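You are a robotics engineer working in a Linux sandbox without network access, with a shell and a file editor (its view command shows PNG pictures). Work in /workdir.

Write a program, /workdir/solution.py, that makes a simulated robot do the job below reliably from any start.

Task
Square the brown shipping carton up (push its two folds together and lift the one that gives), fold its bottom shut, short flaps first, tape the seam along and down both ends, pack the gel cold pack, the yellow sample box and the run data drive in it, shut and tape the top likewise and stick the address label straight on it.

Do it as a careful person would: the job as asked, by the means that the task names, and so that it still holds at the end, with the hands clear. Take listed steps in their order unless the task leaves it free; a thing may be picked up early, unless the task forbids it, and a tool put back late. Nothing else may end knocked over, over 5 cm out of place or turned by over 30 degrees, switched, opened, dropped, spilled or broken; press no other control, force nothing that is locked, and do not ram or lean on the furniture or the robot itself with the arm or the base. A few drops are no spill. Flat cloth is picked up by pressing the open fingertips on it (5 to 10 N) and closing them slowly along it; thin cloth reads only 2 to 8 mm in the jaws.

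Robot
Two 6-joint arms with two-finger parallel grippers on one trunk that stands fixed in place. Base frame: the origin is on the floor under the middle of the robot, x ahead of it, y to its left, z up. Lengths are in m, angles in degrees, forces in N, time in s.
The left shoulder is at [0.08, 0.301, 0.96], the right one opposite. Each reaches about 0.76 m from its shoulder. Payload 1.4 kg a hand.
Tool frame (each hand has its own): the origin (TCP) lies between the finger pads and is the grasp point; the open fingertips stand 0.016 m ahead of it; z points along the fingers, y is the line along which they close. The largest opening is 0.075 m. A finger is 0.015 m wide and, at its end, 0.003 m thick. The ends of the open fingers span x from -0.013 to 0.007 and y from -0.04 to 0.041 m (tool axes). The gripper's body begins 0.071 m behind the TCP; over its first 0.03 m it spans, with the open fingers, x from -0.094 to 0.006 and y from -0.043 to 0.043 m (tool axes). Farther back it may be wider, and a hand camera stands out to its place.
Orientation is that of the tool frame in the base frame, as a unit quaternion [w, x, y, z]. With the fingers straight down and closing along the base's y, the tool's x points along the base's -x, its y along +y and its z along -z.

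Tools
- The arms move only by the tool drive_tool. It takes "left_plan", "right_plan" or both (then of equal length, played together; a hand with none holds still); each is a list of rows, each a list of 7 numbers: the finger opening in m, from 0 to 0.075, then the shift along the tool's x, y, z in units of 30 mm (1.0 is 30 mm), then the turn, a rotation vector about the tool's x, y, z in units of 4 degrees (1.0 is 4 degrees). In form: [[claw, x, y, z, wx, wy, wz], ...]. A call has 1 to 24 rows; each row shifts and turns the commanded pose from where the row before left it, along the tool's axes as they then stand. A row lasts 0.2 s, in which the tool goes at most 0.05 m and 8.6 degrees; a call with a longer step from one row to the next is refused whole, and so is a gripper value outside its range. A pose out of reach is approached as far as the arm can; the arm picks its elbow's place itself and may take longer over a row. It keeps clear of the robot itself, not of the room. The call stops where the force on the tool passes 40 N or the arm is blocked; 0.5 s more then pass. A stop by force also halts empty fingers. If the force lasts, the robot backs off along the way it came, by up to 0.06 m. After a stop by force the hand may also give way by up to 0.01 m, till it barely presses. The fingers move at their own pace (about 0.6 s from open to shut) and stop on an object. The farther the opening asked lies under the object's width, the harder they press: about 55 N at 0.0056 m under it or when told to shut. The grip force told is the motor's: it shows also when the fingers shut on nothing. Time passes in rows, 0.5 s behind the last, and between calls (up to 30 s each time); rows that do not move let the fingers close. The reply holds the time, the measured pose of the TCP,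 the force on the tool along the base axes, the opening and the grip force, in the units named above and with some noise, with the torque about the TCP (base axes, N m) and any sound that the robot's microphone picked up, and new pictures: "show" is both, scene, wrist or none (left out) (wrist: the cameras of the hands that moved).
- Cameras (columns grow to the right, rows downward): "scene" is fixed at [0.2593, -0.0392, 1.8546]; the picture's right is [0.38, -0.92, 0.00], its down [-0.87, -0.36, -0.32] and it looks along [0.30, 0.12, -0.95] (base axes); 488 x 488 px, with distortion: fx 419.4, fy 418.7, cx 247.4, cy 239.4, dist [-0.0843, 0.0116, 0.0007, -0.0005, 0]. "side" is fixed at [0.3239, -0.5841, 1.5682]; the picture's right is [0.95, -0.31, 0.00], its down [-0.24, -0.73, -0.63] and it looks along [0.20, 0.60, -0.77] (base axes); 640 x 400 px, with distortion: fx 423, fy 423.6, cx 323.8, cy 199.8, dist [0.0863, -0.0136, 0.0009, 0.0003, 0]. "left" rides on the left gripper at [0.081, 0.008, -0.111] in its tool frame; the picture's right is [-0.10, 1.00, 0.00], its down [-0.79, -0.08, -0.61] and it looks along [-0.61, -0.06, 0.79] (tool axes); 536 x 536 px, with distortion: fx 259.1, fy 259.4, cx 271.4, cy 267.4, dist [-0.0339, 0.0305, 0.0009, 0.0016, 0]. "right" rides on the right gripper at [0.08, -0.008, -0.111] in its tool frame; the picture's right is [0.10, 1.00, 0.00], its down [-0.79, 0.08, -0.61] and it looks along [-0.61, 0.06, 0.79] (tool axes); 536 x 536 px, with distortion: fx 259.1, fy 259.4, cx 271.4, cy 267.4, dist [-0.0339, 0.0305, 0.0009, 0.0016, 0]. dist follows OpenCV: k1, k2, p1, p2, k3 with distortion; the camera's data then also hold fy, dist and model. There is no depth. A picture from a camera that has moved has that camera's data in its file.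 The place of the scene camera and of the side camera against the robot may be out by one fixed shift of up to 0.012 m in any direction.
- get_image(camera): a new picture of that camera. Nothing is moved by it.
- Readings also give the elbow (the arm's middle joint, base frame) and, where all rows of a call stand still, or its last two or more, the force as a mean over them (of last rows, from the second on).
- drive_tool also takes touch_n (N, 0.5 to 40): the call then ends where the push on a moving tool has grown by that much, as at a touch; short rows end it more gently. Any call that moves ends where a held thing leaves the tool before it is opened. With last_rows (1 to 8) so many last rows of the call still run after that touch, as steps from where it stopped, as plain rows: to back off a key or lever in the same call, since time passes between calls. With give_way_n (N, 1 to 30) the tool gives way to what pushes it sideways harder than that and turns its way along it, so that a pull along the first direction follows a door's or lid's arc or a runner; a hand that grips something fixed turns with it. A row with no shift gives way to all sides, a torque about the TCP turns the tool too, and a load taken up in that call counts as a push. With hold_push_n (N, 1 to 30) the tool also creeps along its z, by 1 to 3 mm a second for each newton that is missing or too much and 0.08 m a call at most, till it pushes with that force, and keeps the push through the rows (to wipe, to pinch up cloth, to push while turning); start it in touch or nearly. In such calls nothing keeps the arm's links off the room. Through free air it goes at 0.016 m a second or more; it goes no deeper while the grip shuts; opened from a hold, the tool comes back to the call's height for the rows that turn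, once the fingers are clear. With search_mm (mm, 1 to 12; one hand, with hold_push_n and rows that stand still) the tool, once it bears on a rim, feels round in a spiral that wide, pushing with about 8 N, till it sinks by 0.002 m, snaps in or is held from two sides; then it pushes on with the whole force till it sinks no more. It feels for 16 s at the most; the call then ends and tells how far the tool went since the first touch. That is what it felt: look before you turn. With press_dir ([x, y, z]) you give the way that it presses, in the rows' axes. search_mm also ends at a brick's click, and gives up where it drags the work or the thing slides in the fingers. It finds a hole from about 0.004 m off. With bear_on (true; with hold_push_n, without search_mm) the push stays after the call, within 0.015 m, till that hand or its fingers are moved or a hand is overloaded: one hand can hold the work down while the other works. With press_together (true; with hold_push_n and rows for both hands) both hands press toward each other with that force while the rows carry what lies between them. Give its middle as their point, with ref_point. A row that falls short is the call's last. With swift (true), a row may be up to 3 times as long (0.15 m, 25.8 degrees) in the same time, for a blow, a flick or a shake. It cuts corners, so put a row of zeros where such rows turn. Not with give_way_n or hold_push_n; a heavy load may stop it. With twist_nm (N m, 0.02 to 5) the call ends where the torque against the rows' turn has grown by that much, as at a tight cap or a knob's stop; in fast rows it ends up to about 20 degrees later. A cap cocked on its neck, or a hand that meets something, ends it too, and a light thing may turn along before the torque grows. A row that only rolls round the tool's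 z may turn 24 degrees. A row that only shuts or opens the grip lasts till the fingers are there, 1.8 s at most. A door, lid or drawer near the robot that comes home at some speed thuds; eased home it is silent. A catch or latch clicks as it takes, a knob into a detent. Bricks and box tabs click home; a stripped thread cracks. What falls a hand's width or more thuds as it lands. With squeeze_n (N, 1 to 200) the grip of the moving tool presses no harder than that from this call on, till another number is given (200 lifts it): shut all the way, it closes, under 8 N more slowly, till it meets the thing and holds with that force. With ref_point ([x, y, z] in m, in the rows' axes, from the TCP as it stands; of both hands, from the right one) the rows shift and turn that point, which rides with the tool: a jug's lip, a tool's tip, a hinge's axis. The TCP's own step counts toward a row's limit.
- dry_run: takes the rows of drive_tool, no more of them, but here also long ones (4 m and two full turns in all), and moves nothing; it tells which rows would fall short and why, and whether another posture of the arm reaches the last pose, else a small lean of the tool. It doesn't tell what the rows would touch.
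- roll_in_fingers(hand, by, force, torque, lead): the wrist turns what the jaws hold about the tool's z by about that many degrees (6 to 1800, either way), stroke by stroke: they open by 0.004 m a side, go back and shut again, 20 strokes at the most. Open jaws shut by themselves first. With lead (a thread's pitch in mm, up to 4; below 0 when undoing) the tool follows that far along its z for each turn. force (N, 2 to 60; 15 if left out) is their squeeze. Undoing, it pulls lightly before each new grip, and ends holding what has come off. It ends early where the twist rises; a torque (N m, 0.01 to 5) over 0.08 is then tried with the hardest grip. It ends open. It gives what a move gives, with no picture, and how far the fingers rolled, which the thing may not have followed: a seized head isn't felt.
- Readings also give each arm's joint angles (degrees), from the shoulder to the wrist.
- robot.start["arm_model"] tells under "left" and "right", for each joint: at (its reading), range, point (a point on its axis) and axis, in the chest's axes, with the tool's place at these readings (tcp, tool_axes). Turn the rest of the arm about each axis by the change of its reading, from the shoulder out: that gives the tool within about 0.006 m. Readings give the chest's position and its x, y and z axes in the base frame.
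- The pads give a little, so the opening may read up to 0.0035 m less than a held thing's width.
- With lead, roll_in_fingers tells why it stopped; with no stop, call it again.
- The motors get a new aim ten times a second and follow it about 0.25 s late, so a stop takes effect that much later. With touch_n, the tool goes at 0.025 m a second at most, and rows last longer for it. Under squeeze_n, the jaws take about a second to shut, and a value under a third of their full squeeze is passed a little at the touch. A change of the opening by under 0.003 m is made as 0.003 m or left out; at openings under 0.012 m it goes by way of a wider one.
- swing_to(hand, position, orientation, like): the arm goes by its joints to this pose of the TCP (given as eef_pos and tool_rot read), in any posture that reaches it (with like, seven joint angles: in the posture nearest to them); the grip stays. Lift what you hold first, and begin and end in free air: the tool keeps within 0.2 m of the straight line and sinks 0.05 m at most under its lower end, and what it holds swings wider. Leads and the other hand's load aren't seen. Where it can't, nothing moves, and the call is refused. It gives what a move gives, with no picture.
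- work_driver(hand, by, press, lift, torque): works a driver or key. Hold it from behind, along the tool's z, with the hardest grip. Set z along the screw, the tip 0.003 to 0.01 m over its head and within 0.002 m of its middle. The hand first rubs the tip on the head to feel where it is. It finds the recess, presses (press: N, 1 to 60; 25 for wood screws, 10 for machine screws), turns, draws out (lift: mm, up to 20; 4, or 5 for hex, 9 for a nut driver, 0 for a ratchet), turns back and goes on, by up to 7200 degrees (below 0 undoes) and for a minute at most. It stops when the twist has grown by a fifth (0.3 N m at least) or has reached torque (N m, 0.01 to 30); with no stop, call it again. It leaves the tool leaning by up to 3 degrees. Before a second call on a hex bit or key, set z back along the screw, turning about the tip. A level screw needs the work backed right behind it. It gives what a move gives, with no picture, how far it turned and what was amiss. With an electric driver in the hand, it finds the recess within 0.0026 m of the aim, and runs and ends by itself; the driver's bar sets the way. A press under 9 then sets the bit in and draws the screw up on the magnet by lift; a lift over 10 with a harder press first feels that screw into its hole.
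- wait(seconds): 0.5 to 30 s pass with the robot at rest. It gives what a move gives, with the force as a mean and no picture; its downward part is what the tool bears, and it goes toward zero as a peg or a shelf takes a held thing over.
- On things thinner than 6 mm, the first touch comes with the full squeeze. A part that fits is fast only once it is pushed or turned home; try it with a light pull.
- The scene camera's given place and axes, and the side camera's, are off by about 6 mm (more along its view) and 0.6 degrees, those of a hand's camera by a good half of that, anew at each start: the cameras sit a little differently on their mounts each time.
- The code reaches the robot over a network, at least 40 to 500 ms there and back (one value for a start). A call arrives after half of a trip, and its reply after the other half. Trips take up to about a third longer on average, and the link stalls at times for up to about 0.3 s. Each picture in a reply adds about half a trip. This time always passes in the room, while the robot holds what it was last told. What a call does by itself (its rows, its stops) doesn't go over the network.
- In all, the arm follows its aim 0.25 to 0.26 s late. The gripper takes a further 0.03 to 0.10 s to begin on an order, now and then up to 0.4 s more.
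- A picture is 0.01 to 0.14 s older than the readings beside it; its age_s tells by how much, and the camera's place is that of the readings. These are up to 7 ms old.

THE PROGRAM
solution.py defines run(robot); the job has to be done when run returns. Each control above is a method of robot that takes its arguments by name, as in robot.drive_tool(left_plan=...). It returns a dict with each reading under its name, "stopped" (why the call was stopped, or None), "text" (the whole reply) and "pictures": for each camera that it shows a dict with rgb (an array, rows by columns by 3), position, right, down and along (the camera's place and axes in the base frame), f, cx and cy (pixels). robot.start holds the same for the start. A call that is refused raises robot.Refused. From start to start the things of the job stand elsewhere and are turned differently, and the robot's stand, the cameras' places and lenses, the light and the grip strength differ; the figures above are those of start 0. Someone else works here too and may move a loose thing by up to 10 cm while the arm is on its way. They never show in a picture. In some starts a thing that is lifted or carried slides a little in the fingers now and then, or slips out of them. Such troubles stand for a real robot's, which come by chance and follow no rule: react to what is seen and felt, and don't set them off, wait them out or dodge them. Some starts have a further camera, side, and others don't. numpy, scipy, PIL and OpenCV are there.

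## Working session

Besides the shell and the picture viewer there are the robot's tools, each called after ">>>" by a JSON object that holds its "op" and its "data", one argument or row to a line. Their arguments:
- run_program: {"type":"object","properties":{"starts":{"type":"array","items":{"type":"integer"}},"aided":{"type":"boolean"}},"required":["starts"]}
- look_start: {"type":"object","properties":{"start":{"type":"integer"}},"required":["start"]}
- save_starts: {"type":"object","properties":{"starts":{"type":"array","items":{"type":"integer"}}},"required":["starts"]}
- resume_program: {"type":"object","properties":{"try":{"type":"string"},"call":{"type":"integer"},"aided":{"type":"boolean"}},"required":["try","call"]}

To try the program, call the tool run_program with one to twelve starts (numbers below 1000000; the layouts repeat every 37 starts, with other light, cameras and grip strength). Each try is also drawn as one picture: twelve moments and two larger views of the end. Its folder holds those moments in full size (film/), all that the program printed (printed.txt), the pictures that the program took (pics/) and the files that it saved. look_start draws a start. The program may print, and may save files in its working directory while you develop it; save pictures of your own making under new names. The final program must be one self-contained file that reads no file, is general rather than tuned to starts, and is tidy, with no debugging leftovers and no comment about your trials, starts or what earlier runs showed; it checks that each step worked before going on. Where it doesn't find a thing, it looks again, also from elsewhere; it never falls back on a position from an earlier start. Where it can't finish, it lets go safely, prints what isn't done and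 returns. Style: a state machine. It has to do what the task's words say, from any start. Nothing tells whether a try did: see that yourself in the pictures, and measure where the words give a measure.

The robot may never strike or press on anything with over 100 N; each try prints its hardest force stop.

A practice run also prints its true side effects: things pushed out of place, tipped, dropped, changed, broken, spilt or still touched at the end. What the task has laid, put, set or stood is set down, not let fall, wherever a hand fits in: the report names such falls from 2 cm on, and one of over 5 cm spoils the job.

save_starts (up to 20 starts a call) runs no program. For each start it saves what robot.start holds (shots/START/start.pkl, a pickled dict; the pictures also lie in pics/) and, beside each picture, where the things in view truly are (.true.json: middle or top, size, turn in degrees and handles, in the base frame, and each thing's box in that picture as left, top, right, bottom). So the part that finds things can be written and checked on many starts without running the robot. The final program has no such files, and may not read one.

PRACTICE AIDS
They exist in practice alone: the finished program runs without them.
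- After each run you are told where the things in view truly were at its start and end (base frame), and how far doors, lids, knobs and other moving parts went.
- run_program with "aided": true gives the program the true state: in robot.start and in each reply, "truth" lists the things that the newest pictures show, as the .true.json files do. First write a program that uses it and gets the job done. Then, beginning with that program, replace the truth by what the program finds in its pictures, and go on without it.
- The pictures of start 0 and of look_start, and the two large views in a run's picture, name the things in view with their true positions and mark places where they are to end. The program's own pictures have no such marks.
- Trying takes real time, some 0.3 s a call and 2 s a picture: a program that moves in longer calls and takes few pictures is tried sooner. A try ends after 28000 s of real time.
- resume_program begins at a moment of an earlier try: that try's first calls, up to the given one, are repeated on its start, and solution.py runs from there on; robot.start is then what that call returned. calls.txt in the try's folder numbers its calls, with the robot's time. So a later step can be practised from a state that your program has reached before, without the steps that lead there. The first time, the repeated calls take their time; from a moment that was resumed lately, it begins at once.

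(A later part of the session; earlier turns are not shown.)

View /workdir/v/a.png

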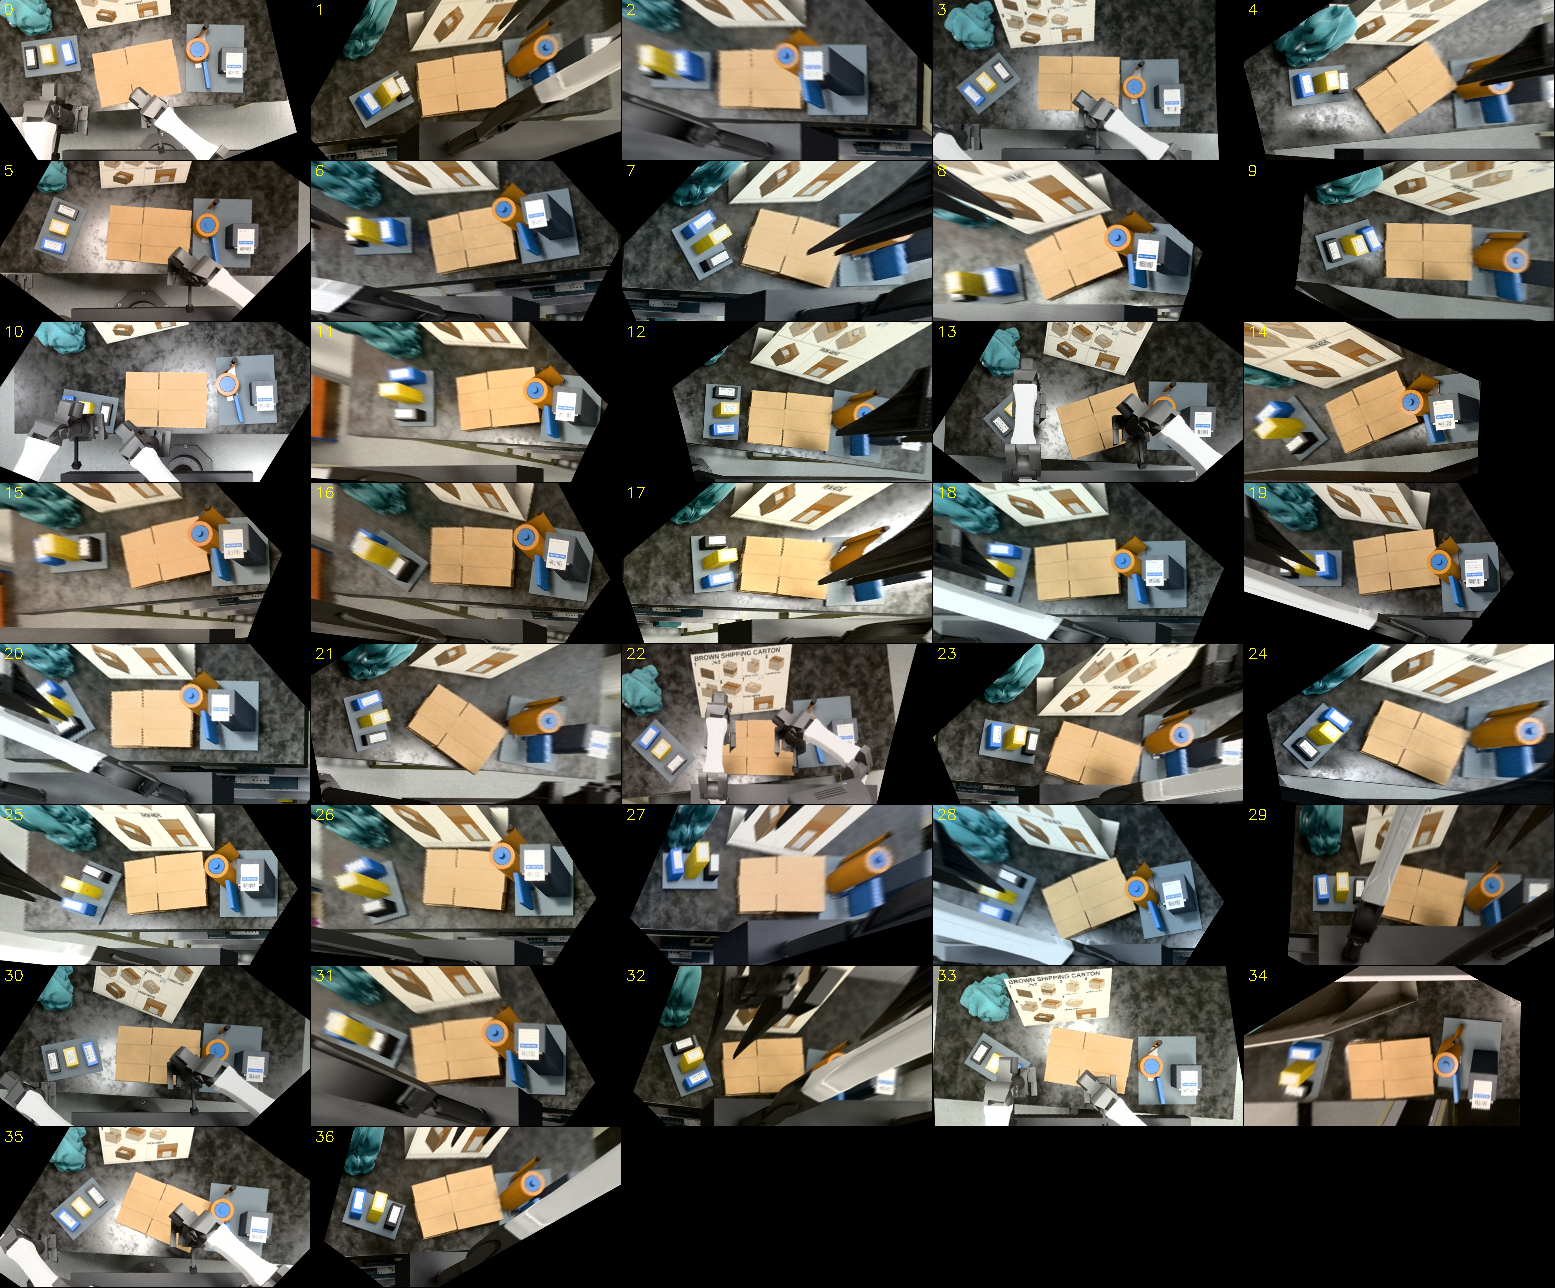

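```bash
cd /workdir && ls && ls src && wc -l src/*
```

```text
__pycache__
b.sh
crop.py
l.sh
lay.py
lib.py
m.sh
mock.py
mont.py
ortho.py
pics
r.sh
runs
shots
solution.py
src
start0
tab.py
v
cam.py
e1.py
e10.py
e11.py
e12.py
e13.py
e14.py
e15.py
e16.py
e17.py
e18.py
e2.py
e3.py
e4.py
e5.py
e6.py
e7.py
e8.py
e9.py
kin.py
rig.py
room.py
touch.py
x0.py
x1.py
   43 src/cam.py
   36 src/e1.py
    6 src/e10.py
   12 src/e11.py
   16 src/e12.py
   22 src/e13.py
   16 src/e14.py
   20 src/e15.py
    9 src/e16.py
   13 src/e17.py
    9 src/e18.py
   21 src/e2.py
   18 src/e3.py
   16 src/e4.py
   20 src/e5.py
    6 src/e6.py
   13 src/e7.py
   25 src/e8.py
   18 src/e9.py
  181 src/kin.py
  201 src/rig.py
   94 src/room.py
  104 src/touch.py
   75 src/x0.py
   34 src/x1.py
 1028 total
```

```bash
cd /workdir && cat src/kin.py src/cam.py src/room.py
```

```text
import math
import numpy as np
import cv2
from scipy.spatial.transform import Rotation

SIDES = ("left", "right")
SIGN = {"left": 1.0, "right": -1.0}
UP = np.array([0.0, 0.0, 1.0])
Q_LOW = np.array([-148.0, -88.0, 2.0, -88.0, 2.0, -118.0])
Q_HIGH = np.array([173.0, 118.0, 175.0, 88.0, 178.0, 118.0])
STIFFNESS = np.array([80.0, 80.0, 80.0, 10.0, 10.0, 10.0])
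STICTION = np.array([0.22, 0.6, 0.5, 0.55, 0.3, 0.3])
TIP = np.array([0.0, 0.0, 0.016])
WRIST_TO_TCP = np.array([0.044, 0.0, 0.1663])


def vec(*a):
    return np.array(a, float)


def unit(v):
    v = np.asarray(v, float)
    return v / np.linalg.norm(v)


def rot(axis, deg):
    return Rotation.from_rotvec(unit(axis) * math.radians(deg)).as_matrix()


def rx(deg):
    c, s = math.cos(math.radians(deg)), math.sin(math.radians(deg))
    return np.array([[1, 0, 0], [0, c, -s], [0, s, c]])


def ry(deg):
    c, s = math.cos(math.radians(deg)), math.sin(math.radians(deg))
    return np.array([[c, 0, s], [0, 1, 0], [-s, 0, c]])


def rz(deg):
    c, s = math.cos(math.radians(deg)), math.sin(math.radians(deg))
    return np.array([[c, -s, 0], [s, c, 0], [0, 0, 1]])


def rotvec(R):
    return Rotation.from_matrix(R).as_rotvec()


def from_rotvec(v):
    return Rotation.from_rotvec(v).as_matrix()


def angle_of(R):
    return math.degrees(math.acos(max(-1.0, min(1.0, (np.trace(R) - 1) / 2))))


def wrap(deg, period=360.0):
    return (deg + period / 2) % period - period / 2


def pose(p, R=None):
    T = np.eye(4)
    T[:3, 3] = p
    if R is not None:
        T[:3, :3] = R
    return T


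def inv(T):
    return pose(-T[:3, :3].T @ T[:3, 3], T[:3, :3].T)


def apply(T, p):
    return np.asarray(p, float) @ T[:3, :3].T + T[:3, 3]


def axes(z, x):
    """Orientation with this z axis and an x axis as near as may be to the given one."""
    z = unit(z)
    x = unit(np.asarray(x, float) - z * np.dot(x, z))
    return np.column_stack([x, np.cross(z, x), z])


def moved(T, shift):
    return pose(T[:3, 3] + np.asarray(shift, float), T[:3, :3])


def tip_at(p, R):
    """The tool pose that has the ends of the fingers at p."""
    return pose(np.asarray(p, float) - R @ TIP, R)


def aim(yaw, pitch, roll=0.0):
    """The tool's orientation: heading, lean of the fingers outward from straight down, and roll."""
    return rz(yaw) @ ry(180 - pitch) @ rz(roll)


def heading(v):
    return math.degrees(math.atan2(v[1], v[0]))


def sin(deg):
    return math.sin(math.radians(deg))


def cos(deg):
    return math.cos(math.radians(deg))


def blend(A, B, t):
    R = A[:3, :3] @ from_rotvec(rotvec(A[:3, :3].T @ B[:3, :3]) * t)
    return pose(A[:3, 3] * (1 - t) + B[:3, 3] * t, R)


def spins(axis, deg):
    """Rotation matrices about the x, y or z axis (0, 1, 2) for an array of angles."""
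    c, s = np.cos(np.radians(deg)), np.sin(np.radians(deg))
    i, j = (axis + 1) % 3, (axis + 2) % 3
    R = np.zeros((len(c), 3, 3))
    R[:, axis, axis], R[:, i, i], R[:, j, j], R[:, j, i], R[:, i, j] = 1, c, c, s, -s
    return R


def arm_points(side, Q):
    """Shoulder, elbow, wrist pitch joint, wrist centre and tool pose for rows of joint angles."""
    s, Q = SIGN[side], np.atleast_2d(Q)
    Y = spins(2, -s * Q[:, 0])
    shoulder = vec(0.06, 0.3 * s, 0.96) + Y @ vec(0.02, 0, 0)
    elbow = shoulder + Y @ spins(1, Q[:, 1]) @ vec(0, 0, 0.264)
    pitch = elbow + Y @ spins(1, Q[:, 1] + Q[:, 2]) @ vec(-0.06, 0, 0.245)
    C = Y @ spins(1, Q[:, 1] + Q[:, 2] + Q[:, 3])
    wrist = pitch + C @ vec(0, 0, 0.074)
    T = np.tile(np.eye(4), (len(Q), 1, 1))
    T[:, :3, :3] = C @ spins(0, s * (90 - Q[:, 4])) @ spins(2, -s * Q[:, 5])
    T[:, :3, 3] = wrist + T[:, :3, :3] @ WRIST_TO_TCP
    return shoulder, elbow, pitch, wrist, T


def fk(side, q):
    return arm_points(side, q)[4][0]


def ik_rows(side, T):
    """Joint angles for a stack of tool poses and their least distance from a limit (below 0: out of reach)."""
    s = SIGN[side]
    w = T[:, :3, 3] - T[:, :3, :3] @ WRIST_TO_TCP - vec(0.06, 0.3 * s, 0.96)
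    yaw = np.degrees(np.arctan2(w[:, 1], w[:, 0]))
    M = spins(2, -yaw) @ T[:, :3, :3]
    c = wrap(np.degrees(np.arctan2(M[:, 0, 2], M[:, 2, 2])) - 135) + 135
    beta = np.degrees(np.arcsin(np.clip(-M[:, 1, 2], -1, 1)))
    gamma = np.degrees(np.arctan2(M[:, 1, 0], M[:, 1, 1]))
    r = np.hypot(w[:, 0], w[:, 1]) - 0.02 - 0.074 * np.sin(np.radians(c))
    h = w[:, 2] - 0.074 * np.cos(np.radians(c))
    upper, fore, kink = 0.264, math.hypot(0.06, 0.245), math.degrees(math.atan2(0.06, 0.245))
    d = np.hypot(r, h)
    bend = np.arccos(np.clip((d * d - upper ** 2 - fore ** 2) / (2 * upper * fore), -1, 1))
    a = np.degrees(np.arctan2(r, h) - np.arctan2(fore * np.sin(bend), upper + fore * np.cos(bend)))
    b = np.degrees(bend) + kink
    Q = np.column_stack([-s * yaw, a, b, c - a - b, 90 - s * beta, -s * gamma])
    return Q, np.minimum(np.minimum(Q - Q_LOW, Q_HIGH - Q).min(1), (upper + fore - 0.004 - d) * 1000)


def ik(side, T):
    Q, margin = ik_rows(side, T[None])
    return Q[0], margin[0]


def jacobian(side, q):
    """Shift (m) and turn (rad) of the tool per radian of each joint."""
    T = arm_points(side, np.vstack([q, q + 0.01 * np.eye(6)]))[4]
    D = T[1:, :3, :3] @ T[0, :3, :3].T
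    return np.vstack([(T[1:, :3, 3] - T[0, :3, 3]).T, D[:, 2, 1], D[:, 0, 2], D[:, 1, 0]]) / math.radians(0.01)


def pushing(side, T, force, at=None, more=()):
    """The pose to command so that the soft arm stands at T while it exerts these forces at these points."""
    q = ik(side, T)[0]
    wrench = np.zeros(6)
    for f, p in [(force, T[:3, 3] if at is None else at), *more]:
        wrench += np.r_[f, np.cross(np.asarray(p) - T[:3, 3], f)]
    return fk(side, q + np.degrees(jacobian(side, q).T @ wrench / STIFFNESS))


class Camera:
    """A picture with its lens and its place in the base frame."""

    def __init__(self, pic):
        self.rgb = np.asarray(pic["rgb"])
        self.h, self.w = self.rgb.shape[:2]
        R = np.column_stack([pic["right"], pic["down"], pic["along"]]).astype(float)
        u, _, vt = np.linalg.svd(R)
        self.T = pose(np.asarray(pic["position"], float), u @ vt)
        self.K = np.array([[pic["f"], 0, pic["cx"]], [0, pic.get("fy", pic["f"]), pic["cy"]], [0, 0, 1.0]])
        self.dist = np.asarray(pic.get("dist", np.zeros(5)), float)

    def project(self, points, T=None):
        """Pixels of base-frame points, and which of them lie inside the picture."""
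        p = apply(inv(self.T if T is None else T), points)
        z = np.maximum(p[..., 2], 1e-4)
        x, y = np.clip(p[..., 0] / z, -3, 3), np.clip(p[..., 1] / z, -3, 3)
        k1, k2, p1, p2, k3 = self.dist
        r2 = x * x + y * y
        gain = 1 + r2 * (k1 + r2 * (k2 + r2 * k3))
        u = self.K[0, 0] * (x * gain + 2 * p1 * x * y + p2 * (r2 + 2 * x * x)) + self.K[0, 2]
        v = self.K[1, 1] * (y * gain + p1 * (r2 + 2 * y * y) + 2 * p2 * x * y) + self.K[1, 2]
        widest = 1.5 * (self.w ** 2 + self.h ** 2) / (2 * self.K[0, 0]) ** 2
        seen = (p[..., 2] > 0.01) & (r2 < widest) & (u >= 0) & (v >= 0) & (u <= self.w - 1) & (v <= self.h - 1)
        return np.stack([u, v], -1), seen

    def rays(self, pixels):
        pixels = np.asarray(pixels, float).reshape(-1, 1, 2)
        n = cv2.undistortPoints(pixels, self.K, self.dist).reshape(-1, 2)
        d = np.column_stack([n, np.ones(len(n))]) @ self.T[:3, :3].T
        return d / np.linalg.norm(d, axis=1, keepdims=True)

    def on_level(self, pixels, z):
        d = self.rays(pixels)
        return self.T[:3, 3] + d * ((z - self.T[2, 3]) / d[:, 2])[:, None]

    def sample(self, points, image=None):
        """Colours at a two-dimensional array of points."""
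        uv, seen = self.project(points)
        uv = np.clip(uv, -10, 2000).astype(np.float32)
        return cv2.remap(self.rgb if image is None else image, uv[..., 0], uv[..., 1], cv2.INTER_LINEAR), seen


def hand_balls(opening):
    """Balls (x, y, z, radius in the tool frame) that fill the gripper; the first four are the fingers' ends."""
    y = opening / 2
    pairs = [(-0.003, y + 0.002, 0.008, 0.008), (-0.010, y + 0.002, -0.015, 0.014), (-0.008, y, -0.048, 0.016),
             (-0.042, y, -0.052, 0.018), (-0.018, 0.019, -0.090, 0.027), (-0.070, 0.019, -0.090, 0.027)]
    balls = [(x, s * side, z, r) for x, side, z, r in pairs for s in (1, -1)]
    return np.array(balls + [(-0.044, 0, -0.125, 0.036), (0.081, 0, -0.111, 0.022), (0.03, 0, -0.122, 0.014)])


class Room:
    """What stands around the arms, as named blocks, and how far the arms keep from it."""

    def __init__(self):
        self.blocks = {}
        self.put("stand", pose((0.0, 0, 0.85)), (0.29, 0.84, 0.09))
        self.load = {side: np.zeros((0, 4)) for side in SIDES}

    def put(self, name, T, size):
        self.blocks[name] = (inv(T), np.asarray(size, float) / 2)

    def drop(self, *prefixes):
        self.blocks = {name: b for name, b in self.blocks.items() if not name.startswith(prefixes)}

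    def swap(self, prefix, blocks):
        self.drop(prefix)
        for i, (T, size) in enumerate(blocks):
            self.put("%s %d" % (prefix, i), T, size)

    def balls(self, side, Q, opening):
        shoulder, elbow, pitch, wrist, T = arm_points(side, Q)
        hand = np.vstack([hand_balls(opening), self.load[side]])
        links = [wrist, pitch] + [elbow + (pitch - elbow) * t for t in (0, 0.25, 0.5, 0.75)]
        links += [shoulder + (elbow - shoulder) * t for t in (0.72, 0.48, 0.24, 0)]
        centres = np.einsum("nij,mj->nmi", T[:, :3, :3], hand[:, :3]) + T[:, None, :3, 3]
        radii = np.r_[hand[:, 3], 0.043, 0.043, 0.05, 0.042, 0.036, 0.036, 0.04, 0.04, 0.04, 0.052]
        return np.concatenate([centres, np.stack(links, 1)], 1), radii

    def distance(self, points, skip=()):
        """Signed distance of points from the nearest block."""
        least = np.full(points.shape[:-1], 1.0)
        for name, (back, half) in self.blocks.items():
            if not name.startswith(skip):
                d = np.abs(apply(back, points)) - half
                least = np.minimum(least, np.linalg.norm(np.maximum(d, 0), axis=-1) + np.minimum(d.max(-1), 0))
        return least

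    def clearance(self, side, Q, opening, other=None, skip=(), touch=()):
        """Least gap for each row of joint angles; only the fingers' ends may meet the blocks in touch."""
        centres, radii = self.balls(side, Q, opening)
        gap = self.distance(centres, skip) - radii
        if touch:
            gap[:, :4] = self.distance(centres[:, :4], skip + touch) - radii[:4]
        gap = gap[:, :-1].min(1)
        if other is not None:
            apart = np.linalg.norm(centres[:, :, None] - other[0][:, None], axis=-1) - radii[:, None] - other[1]
            gap = np.minimum(gap, apart.min((1, 2)))
        return gap

    def route(self, side, start, goal, opening, other):
        """Joint angles to pass through from start to goal, clear of the room and of the other arm."""
        ends = np.maximum(self.clearance(side, np.array([start, goal]), opening, other), -0.02) - 0.004

        def cost(nodes):
            Q = np.vstack([np.linspace(a, b, int(np.abs(b - a).max() / 2.5) + 2) for a, b in zip(nodes, nodes[1:])])
            steps = np.linalg.norm(np.diff(arm_points(side, Q)[4][:, :3, 3], axis=0), axis=1)
            gone = np.r_[0, np.cumsum(steps)]
            wanted = np.minimum(0.035, np.minimum(ends[0] + 0.2 * gone, ends[1] + 0.2 * (gone[-1] - gone)))
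            short = max(0.0, (wanted - self.clearance(side, Q, opening, other)).max())
            turn = sum(np.abs(b - a).max() for a, b in zip(nodes, nodes[1:]))
            return gone[-1] + turn / 300 + (1 + 100 * short if short else 0), short

        def raised(q, by):
            return np.clip(q - by * vec(0, 1, 0.35, -0.6, 0, 0), Q_LOW + 3, Q_HIGH - 3)

        best = [start, goal]
        least, short = cost(best)
        if not short:
            return best
        random = np.random.default_rng(0)
        for n in range(260):
            if n < 16:
                middle = [raised(start, (0, 12, 25, 45)[n % 4]), raised(goal, (0, 12, 25, 45)[n // 4])]
            else:
                around = best[1:-1] if n % 2 and len(best) > 2 else [raised(start, 25), raised(goal, 25)]
                spread = random.choice([6, 15, 30])
                middle = [np.clip(q + random.normal(0, spread, 6), Q_LOW + 3, Q_HIGH - 3) for q in around]
            value, lack = cost([start, *middle, goal])
            if value < least:
                best, least, short = [start, *middle, goal], value, lack
            if not short and n >= 15:
                break
        return best if short < 0.015 else None
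```

```bash
cd /workdir && cat src/rig.py src/touch.py src/x0.py
```

```text
class GiveUp(Exception):
    """The job can't be carried on."""


def read_pose(reply, side):
    w, x, y, z = reply[side + "_tool_rot"]
    return pose(reply[side + "_eef_pos"], Rotation.from_quat([x, y, z, w]).as_matrix())


def other_side(side):
    return SIDES[side == "left"]


def both(make):
    return {side: make(side) for side in SIDES}


class Arms:
    """Moves both arms through poses in the base frame and keeps track of what they were told."""

    def __init__(self, robot, room):
        self.robot, self.room, self.reply = robot, room, robot.start
        self.told = both(self.at)
        self.claw = both(lambda side: 0.075)
        self.tip = both(lambda side: TIP)
        self.weight = both(lambda side: (0.0, TIP))
        self.drag = both(lambda side: np.zeros(6))
        self.unsure = set()

    def at(self, side):
        return read_pose(self.reply, side)

    def force(self, side):
        return np.array(self.reply[side + "_wrist_force"], float)

    def width(self, side):
        return self.reply[side + "_grip_width"]

    def joints(self, side):
        return np.delete(np.array(self.reply[side + "_joint angles"], float), 2)

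    def balls(self, side):
        return self.room.balls(side, self.joints(side), self.claw[side])

    def call(self, name, **arguments):
        reply = getattr(self.robot, name)(**arguments)
        if name != "get_image":
            self.reply = reply
        return reply

    def dead_band(self, side):
        return STICTION * (1 + 0.12 * self.weight[side][0])

    def rows(self, side, poses):
        rows, band = [], self.dead_band(side)
        for turn in np.diff(ik_rows(side, np.array([self.told[side], *poses]))[0], axis=0):
            self.drag[side] = np.clip(self.drag[side] + turn, -band, band)
        for T in poses:
            step = inv(self.told[side]) @ T
            row = [self.claw[side], *(step[:3, 3] / 0.03), *(np.degrees(rotvec(step[:3, :3])) / 4)]
            rows.append([float(v) for v in row])
            self.told[side] = T
        return rows

    def play(self, paths, **options):
        """One row for each pose. False if the arms were stopped or fell short."""
        count = max(len(path) for path in paths.values())
        paths = {side: list(path) + [path[-1]] * (count - len(path)) for side, path in paths.items()}
        for first in range(0, count, 24):
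            plans = {side + "_plan": self.rows(side, path[first:first + 24]) for side, path in paths.items()}
            reply = self.call("drive_tool", **plans, **options)
            if reply["stopped"] or "out of reach" in reply["text"]:
                for side in SIDES if reply["stopped"] else paths:
                    self.told[side] = self.at(side)
                    self.unsure.add(side)
                return False
        return True

    def line(self, targets, step=0.02, turn=6.0, **options):
        """Straight through a pose or a list of poses for each hand, the hands keeping pace."""
        targets = {side: T if isinstance(T, list) else [T] for side, T in targets.items()}
        paths = {side: [self.told[side]] for side in targets}
        for i in range(max(len(poses) for poses in targets.values())):
            legs = {side: (paths[side][-1], poses[min(i, len(poses) - 1)]) for side, poses in targets.items()}
            spans = [inv(a) @ b for a, b in legs.values()]
            count = max(max(np.linalg.norm(D[:3, 3]) / step, angle_of(D[:3, :3]) / turn, 1) for D in spans)
            count = math.ceil(count - 1e-6)
            for side, (a, b) in legs.items():
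                paths[side] += [blend(a, b, (k + 1) / count) for k in range(count)]
        return self.play({side: path[1:] for side, path in paths.items()}, **options)

    def point(self, side, T=None):
        """Where the working point of a hand is: the fingers' ends or the tip of what it holds."""
        return apply(self.at(side) if T is None else T, self.tip[side])

    def spring(self, side):
        """The force with which the working point bears on things, judged by the arm's lag, and its give per newton."""
        now, point = self.at(side), self.point(side)
        give = np.column_stack([self.point(side, pushing(side, now, f, point)) - point for f in np.eye(3)])
        weight, middle = self.weight[side]
        free = fk(side, ik(side, pushing(side, now, weight * UP, apply(now, middle)))[0] + self.drag[side])
        return np.linalg.solve(give, self.point(side, self.told[side]) - self.point(side, free)), give

    def leading(self, side, T, way=None, limit=0.0):
        """The command that brings the soft arm to T under its present load, pushing along a way up to a limit."""
        if way is not None:
            force, give = self.spring(side)
            ahead = (self.point(side, T) - self.point(side)) @ way
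            T = moved(T, way * min(0.0, (limit - force @ way) / (way @ np.linalg.solve(give, way)) - ahead))
        turn = ik(side, T)[0] - ik(side, self.at(side))[0]
        drag = np.clip(self.drag[side] + 3 * turn, -self.dead_band(side), self.dead_band(side))
        return fk(side, np.clip(ik(side, self.told[side])[0] + turn + drag - self.drag[side], Q_LOW, Q_HIGH))

    def track(self, targets, ways=None, limit=0.0, within=0.005, tries=1, step=0.015):
        """Bring the hands to these poses as the readings have them. Gives what is left of the way for each."""
        for _ in range(tries):
            self.line({side: self.leading(side, T, ways and ways.get(side), limit) for side, T in targets.items()}, step)
            left = {side: self.point(side, T) - self.point(side) for side, T in targets.items()}
            if max(np.linalg.norm(v) for v in left.values()) < within:
                break
        return left

    def hold(self, seconds):
        self.call("wait", seconds=max(0.5, seconds))

    def grip(self, side, opening, **options):
        self.claw[side] = opening
        return self.play({side: [self.told[side]]}, **options)

    def anchor(self, side):
        """After a stop the commanded pose is known only roughly: set it afresh, in free air."""
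        q = np.clip(self.joints(side), Q_LOW + 1, Q_HIGH - 1)
        T = fk(side, q)
        x, y, z, w = Rotation.from_matrix(T[:3, :3]).as_quat()
        try:
            self.call("swing_to", hand=side, position=T[:3, 3].tolist(), orientation=[w, x, y, z],
                      like=np.insert(q, 2, 0).tolist())
        except self.robot.Refused:
            return
        self.told[side] = T
        self.unsure.discard(side)

    def route(self, side, goal, other, speed):
        start = ik(side, self.told[side])[0]
        nodes = self.room.route(side, start, ik(side, goal)[0], max(self.claw[side], self.width(side)), other)
        if nodes is None:
            return None
        Q = np.vstack([np.linspace(a, b, int(np.abs(b - a).max() / 0.5) + 2) for a, b in zip(nodes, nodes[1:])])
        T = arm_points(side, Q)[4]
        turns = np.degrees(np.linalg.norm(rotvec(T[1:, :3, :3] @ T[:-1, :3, :3].transpose(0, 2, 1)), axis=1))
        effort = np.maximum.reduce([np.linalg.norm(np.diff(T[:, :3, 3], axis=0), axis=1) / 0.044, turns / 7.6,
                                    np.abs(np.diff(Q, axis=0)).max(1) / 10])
        gone = np.r_[0, np.cumsum(effort / speed + 1e-9)]
        marks = np.linspace(0, gone[-1], math.ceil(gone[-1]) + 1)[1:]
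        return np.column_stack([np.interp(marks, gone, Q[:, j]) for j in range(6)])

    def go(self, targets, speed=1.0):
        """Through free air to a pose for each hand, round whatever is in the way."""
        targets = dict(targets)
        while targets:
            routes = {side: self.route(side, T, self.balls(other_side(side)), speed) for side, T in targets.items()}
            routes = {side: Q for side, Q in routes.items() if Q is not None}
            if not routes:
                raise GiveUp("there is no free way for the %s arm" % " or ".join(targets))
            if len(routes) == 2:
                count = max(len(Q) for Q in routes.values())
                left, right = (routes[side][np.minimum(np.arange(count), len(routes[side]) - 1)] for side in SIDES)
                moving = self.room.balls("right", right, self.claw["right"])
                if self.room.clearance("left", left, self.claw["left"], moving, skip=("",)).min() < 0.03:
                    del routes["right"]
            if not self.play({side: list(arm_points(side, Q)[4]) for side, Q in routes.items()}):
                return False
            for side in routes:
                del targets[side]
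                if side in self.unsure:
                    self.anchor(side)
        return True

    def fitness(self, side, poses, opening=None, other=None, skip=(), touch=()):
        """How well the arm can take these poses: 1 with ample reach and room, below 0 not at all."""
        solutions = []
        for T in poses:
            solutions.append(ik(side, T))
            if solutions[-1][1] < -15:
                return solutions[-1][1] / 5
        Q = np.array([q for q, _ in solutions])
        gap = self.room.clearance(side, Q, self.claw[side] if opening is None else opening, other, skip, touch).min()
        return min(min(margin for _, margin in solutions) / 15, gap / 0.025, 1.0)

    def choose(self, side, options, make, **terms):
        """The first of the options whose poses suit the arm best, and its fitness."""
        best, top = None, -math.inf
        for option in options:
            value = self.fitness(side, make(option), **terms)
            if value > top + 0.02:
                best, top = option, value
                if top >= 0.99:
                    break
        return best, top


TIP_CORNERS = np.array([(x, y, 0.016) for x in (-0.009, 0.006) for y in (-0.003, 0.003)])
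ATTITUDES = np.array([aim(yaw, pitch) @ rz(roll) for pitch in range(0, 101, 10)
                      for yaw in np.arange(-180, 180, 12 / max(sin(pitch), 1 / 30)) for roll in range(0, 360, 20)])


def touching(R, point, normal):
    """Tool poses, one for each orientation, that have the foremost corner of the shut fingers on a surface."""
    corners = TIP_CORNERS @ R.transpose(0, 2, 1)
    depth = -corners @ normal
    weight = np.exp((depth - depth.max(1, keepdims=True)) / 0.001)
    T = np.tile(np.eye(4), (len(R), 1, 1))
    T[:, :3, :3] = R
    T[:, :3, 3] = point - (corners * weight[..., None]).sum(1) / weight.sum(1, keepdims=True)
    return T


class Touch:
    """A place for the fingertips: a point of a surface, its normal, the push on it and the carton's blocks then."""

    def __init__(self, point, normal, force=(0, 0, 0), blocks=None):
        self.point, self.normal, self.force, self.blocks = point, unit(normal), np.asarray(force, float), blocks

    def off(self, gap):
        return Touch(self.point + gap * self.normal, self.normal, blocks=self.blocks)

    def pose(self, R):
        return touching(R[None], self.point, self.normal)[0]

    def command(self, side, R):
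        return pushing(side, self.pose(R), self.force, self.point)


def rate(room, side, stacks, opening, blocks=None, others=None):
    """For each candidate, how well the arm takes all of its poses: 1 with ample reach and room, below 0 not at all."""
    solved = [ik_rows(side, T) for T in stacks]
    value = np.min([margin for _, margin in solved], 0) / 15
    for i, (Q, _) in enumerate(solved):
        alive = np.flatnonzero(value > min(0.0, value.max() - 0.3))
        if blocks and blocks[i]:
            room.swap("carton", blocks[i])
        gap = room.clearance(side, Q[alive], opening, others[i] if others else None, touch=("carton",))
        value[alive] = np.minimum(value[alive], gap / 0.02)
        value[np.setdiff1d(np.arange(len(value)), alive)] -= 1
    return value


def attitude(room, side, touches, now, others=None):
    """The orientation in which the shut fingers best follow these touches, and its rating."""
    R = ATTITUDES[np.all([ATTITUDES[:, :, 2] @ t.normal < 0.1 for t in touches], 0)]
    kept = dict(room.blocks)
    value = rate(room, side, [touching(R, t.point, t.normal) for t in touches], 0.0, [t.blocks for t in touches], others)
    room.blocks = kept
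    square = np.min([-R[:, :, 2] @ t.normal for t in touches], 0)
    near = np.einsum("nij,ij->n", R, now) / 3
    best = np.argmax(np.minimum(value, 1) + 0.6 * np.minimum(square, 0.6) + 0.15 * near)
    return R[best], value[best]


def attitudes(arms, touches):
    """An orientation for each hand, with the two arms clear of each other."""
    best = None
    for order in (SIDES, SIDES[::-1]):
        found, worst, others = {}, math.inf, None
        for side in order:
            found[side], value = attitude(arms.room, side, touches[side], arms.told[side][:3, :3], others)
            worst = min(worst, value)
            others = [arms.room.balls(side, ik(side, t.command(side, found[side]))[0], 0.0) for t in touches[side]]
        if best is None or worst > best[1]:
            best = found, worst
        if worst > 0.7:
            break
    return best


HALF = vec(0.089, 0.124, 0.0505)
FLAP = 0.085


def hinge(B, k):
    """Frame of an upper flap's crease (x outward, z up): k counts the walls round, the even ones being long."""
    return B @ pose((0, 0, 0), rz(90 * k)) @ pose((0.122, 0, 0.047) if k % 2 else (0.087, 0, 0.0505))


def carton_blocks(B, flaps=(0, 0, 0, 0), legs=FLAP):
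    """The walls, with the lower flaps if these stand open, and the upper flaps at their angles."""
    blocks = []
    for k, angle in enumerate(flaps):
        H, width, height = hinge(B, k), 0.174 if k % 2 else 0.244, 0.101 + legs
        blocks.append((H @ pose((0, 0, -height / 2)), (0.004, width, height)))
        blocks.append((H @ pose((0, 0, 0), ry(-angle)) @ pose((0, 0, FLAP / 2)), (0.004, width - 0.006, FLAP)))
    return blocks


def on_wall(B, k, height, along=0.0, push=0.0, up=0.0, blocks=None):
    H = hinge(B, k)
    point = apply(H, (0.002, along, height - (0.047 if k % 2 else 0.0505)))
    return Touch(point, H[:3, 0], -push * H[:3, 0] + up * UP, blocks)


def on_flap(B, k, angle, radius, along=0.0, push=0.0, blocks=None):
    F = hinge(B, k) @ pose((0, 0, 0), ry(-angle))
    return Touch(apply(F, (0.002, along, radius)), F[:3, 0], -push * F[:3, 0], blocks)

import json, pickle, time
from PIL import Image
LOG = open('log.txt', 'w')
def log(*a):
    print(*[np.round(x, 3).tolist() if isinstance(x, np.ndarray) else (round(float(x), 3) if isinstance(x, float) else x) for x in a], file=LOG, flush=True)

class Rig(Arms):
    """Arms with logging and the truth"""
    def __init__(s, robot, room=None):
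        Arms.__init__(s, robot, room or Room()); s.n = 0; s.npic = 0; s.T = {}
        if 'SAVED' in globals():
            s.n = SAVED['n']; s.T = SAVED['T']
            for k in SIDES: s.told[k] = np.array(SAVED[k][0]); s.claw[k] = SAVED[k][1]
        s.take(s.reply)
    def take(s, r):
        for t in r.get('truth', []): s.T[t['name'].replace('brown shipping carton ', '')] = t
    def call(s, name, **a):
        r = Arms.call(s, name, **a); s.n += 1; s.take(r)
        extra = [l for l in r['text'].split('\n') if not l.startswith(('time', 'left_', 'right_', 'chest', 'stops so')) and 'allow a turn' not in l]
        if extra and name != 'get_image': log('  >>#%d' % s.n, [e[:200] for e in extra])
        for c, p in (r.get('pictures') or {}).items():
            s.npic += 1; Image.fromarray(p['rgb']).save('p%03d_%s.png' % (s.npic, c))
            pickle.dump(dict({k: v for k, v in p.items() if k != 'rgb'}, r={k: v for k, v in s.reply.items() if k not in ('pictures', 'arm_model')}, T=s.T, cmd=s.told, n=s.n), open('p%03d_%s.pkl' % (s.npic, c), 'wb'))
        return r
    def play(s, paths, **kw):
        for k, p in paths.items():
            m = [ik(k, T)[1] for T in p]
            if min(m) < 0: log('!! margin #%d' % (s.n + 1), k, float(min(m)), ik(k, p[int(np.argmin(m))])[0].round())
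        return Arms.play(s, paths, **kw)
    def choose(s, side, options, make, **terms):
        o, v = Arms.choose(s, side, options, make, **terms); log('!! chose' if v < 0.2 else 'chose', side, o, float(v)); return o, v
    def stat(s, tag='', sides=SIDES):
        log(tag, '#%d' % s.n, *[x for k in sides for x in (k[0], s.at(k)[:3, 3], 'F', s.force(k).round(), 'w', s.width(k))])
    def pic(s, *cams):
        return [s.call('get_image', camera=c)['pictures'][c] for c in cams]
    def box(s, tag=''):
        T = s.T; c = T.get('brown shipping carton', {})
        f = lambda n: T[n]['now'] if n in T else None
        log('  BOX', tag, '#%d' % s.n, c.get('centre'), c.get('yaw'), c.get('tilt'), 'wall', s.ang(), 'bot', [f(n + ' bottom flap') for n in ('left', 'right', 'front', 'back')], 'top', [f(n + ' top flap') for n in ('left', 'right', 'front', 'back')])
    def ang(s): return round(180 - s.T['back wall']['now'], 1)
    def lying(s):
        w = s.T['back wall']; R = rz(heading(-np.array(w['axis'])))
        return pose(vec(*w['centre'][:2], 0.74) + 0.17 * cos(s.ang()) * R[:, 1], R)
    def boxframe(s):
        """centre of the squared box: x toward the top flaps, y toward the left wall, z toward the back wall"""
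        w = s.T['back wall']; X = -unit(w['axis']); d = np.array(w['centre']) - w['pivot']; Y = unit(d - X * (d @ X))
        if 'back bottom flap' in s.T: Y = -unit(s.T['back bottom flap']['axis']) if abs(np.array(s.T['back bottom flap']['axis']) @ Y) > 0.998 else Y
        R = axes(np.cross(X, Y), X); return pose(np.array(w['centre']) - R @ vec(0, 0.085 * cos(s.ang()) * -1, 0.087), R)
    def standing(s):
        t = s.T['inside']; return pose(vec(*t['top'][:2], 0.74), rz(wrap(t['yaw'] + 90 - 20, 180) + 20))
    def B(s, z=0.1355): return s.standing() @ pose((0, 0, z))
    def att(s, touches):
        R, v = attitudes(s, touches); log('!! att' if v < 0.3 else 'att', float(v), *[x for k in SIDES for x in (k[0], R[k][:, 2].round(2), R[k][:, 0].round(2))]); return R
    def assume(s, B): s.T['inside'] = dict(top=B[:3, 3].tolist(), yaw=heading(B[:3, 0]) - 90)
    def gun(s):
        t = s.T['blue tape gun']; return pose(t['handles'][0], rz(heading(np.array(t['centre']) - t['handles'][0]) - 10.5))
    def mark(s, tag):
        s.hold(0.5); log('MARK', tag, s.n)
        open('mark_%s.json' % tag, 'w').write(repr(dict({k: (s.told[k].round(6).tolist(), s.claw[k]) for k in SIDES}, n=s.n, T=s.T)))
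    def furnish(s):
        r = s.room; T = s.T
        r.put('table', pose((0.7, 0, 0.69)), (1.0, 2, 0.1))
        for n, t in T.items():
            if 'size' in t and 'centre' in t and 'carton' not in n and 'gun' not in n and 'board' not in n: r.put(n, pose(t['centre'], rz(t['yaw'])), t['size'])
        if 'address label' in T:
            t = T['address label']; r.put('feeder', pose(vec(*t['centre'][:2], 0.782), rz(t['yaw'] + 90)) @ pose((0.026, 0, 0)), (0.12, 0.12, 0.075))
        if 'carton leaflet' in T:
            t = T['carton leaflet']; P = pose(vec(*t['centre'][:2], 0.74), rz(t['yaw'] + 90))
            for i in range(3): r.put('leaflet%d' % i, P @ pose((0.03 * i, 0, 0.044 + 0.088 * i)), (0.19 - 0.06 * i, 0.42, 0.088))
        if 'blue tape gun' in T and T['blue tape gun']['centre'][2] < 0.79:
            G = s.gun(); r.put('gun handle', G, (0.13, 0.024, 0.035)); r.put('gun roll', G @ pose((0.127, 0.026, 0)), (0.1, 0.1, 0.058)); r.put('gun nose', G @ pose((0.21, -0.02, 0)), (0.08, 0.05, 0.058))
        else: r.drop('gun')

CAM = {'left': pose([0.081, 0.008, -0.111], axes([-0.61, -0.06, 0.79], [-0.10, 1.0, 0])), 'right': pose([0.08, -0.008, -0.111], axes([-0.61, 0.06, 0.79], [0.10, 1.0, 0]))}
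```

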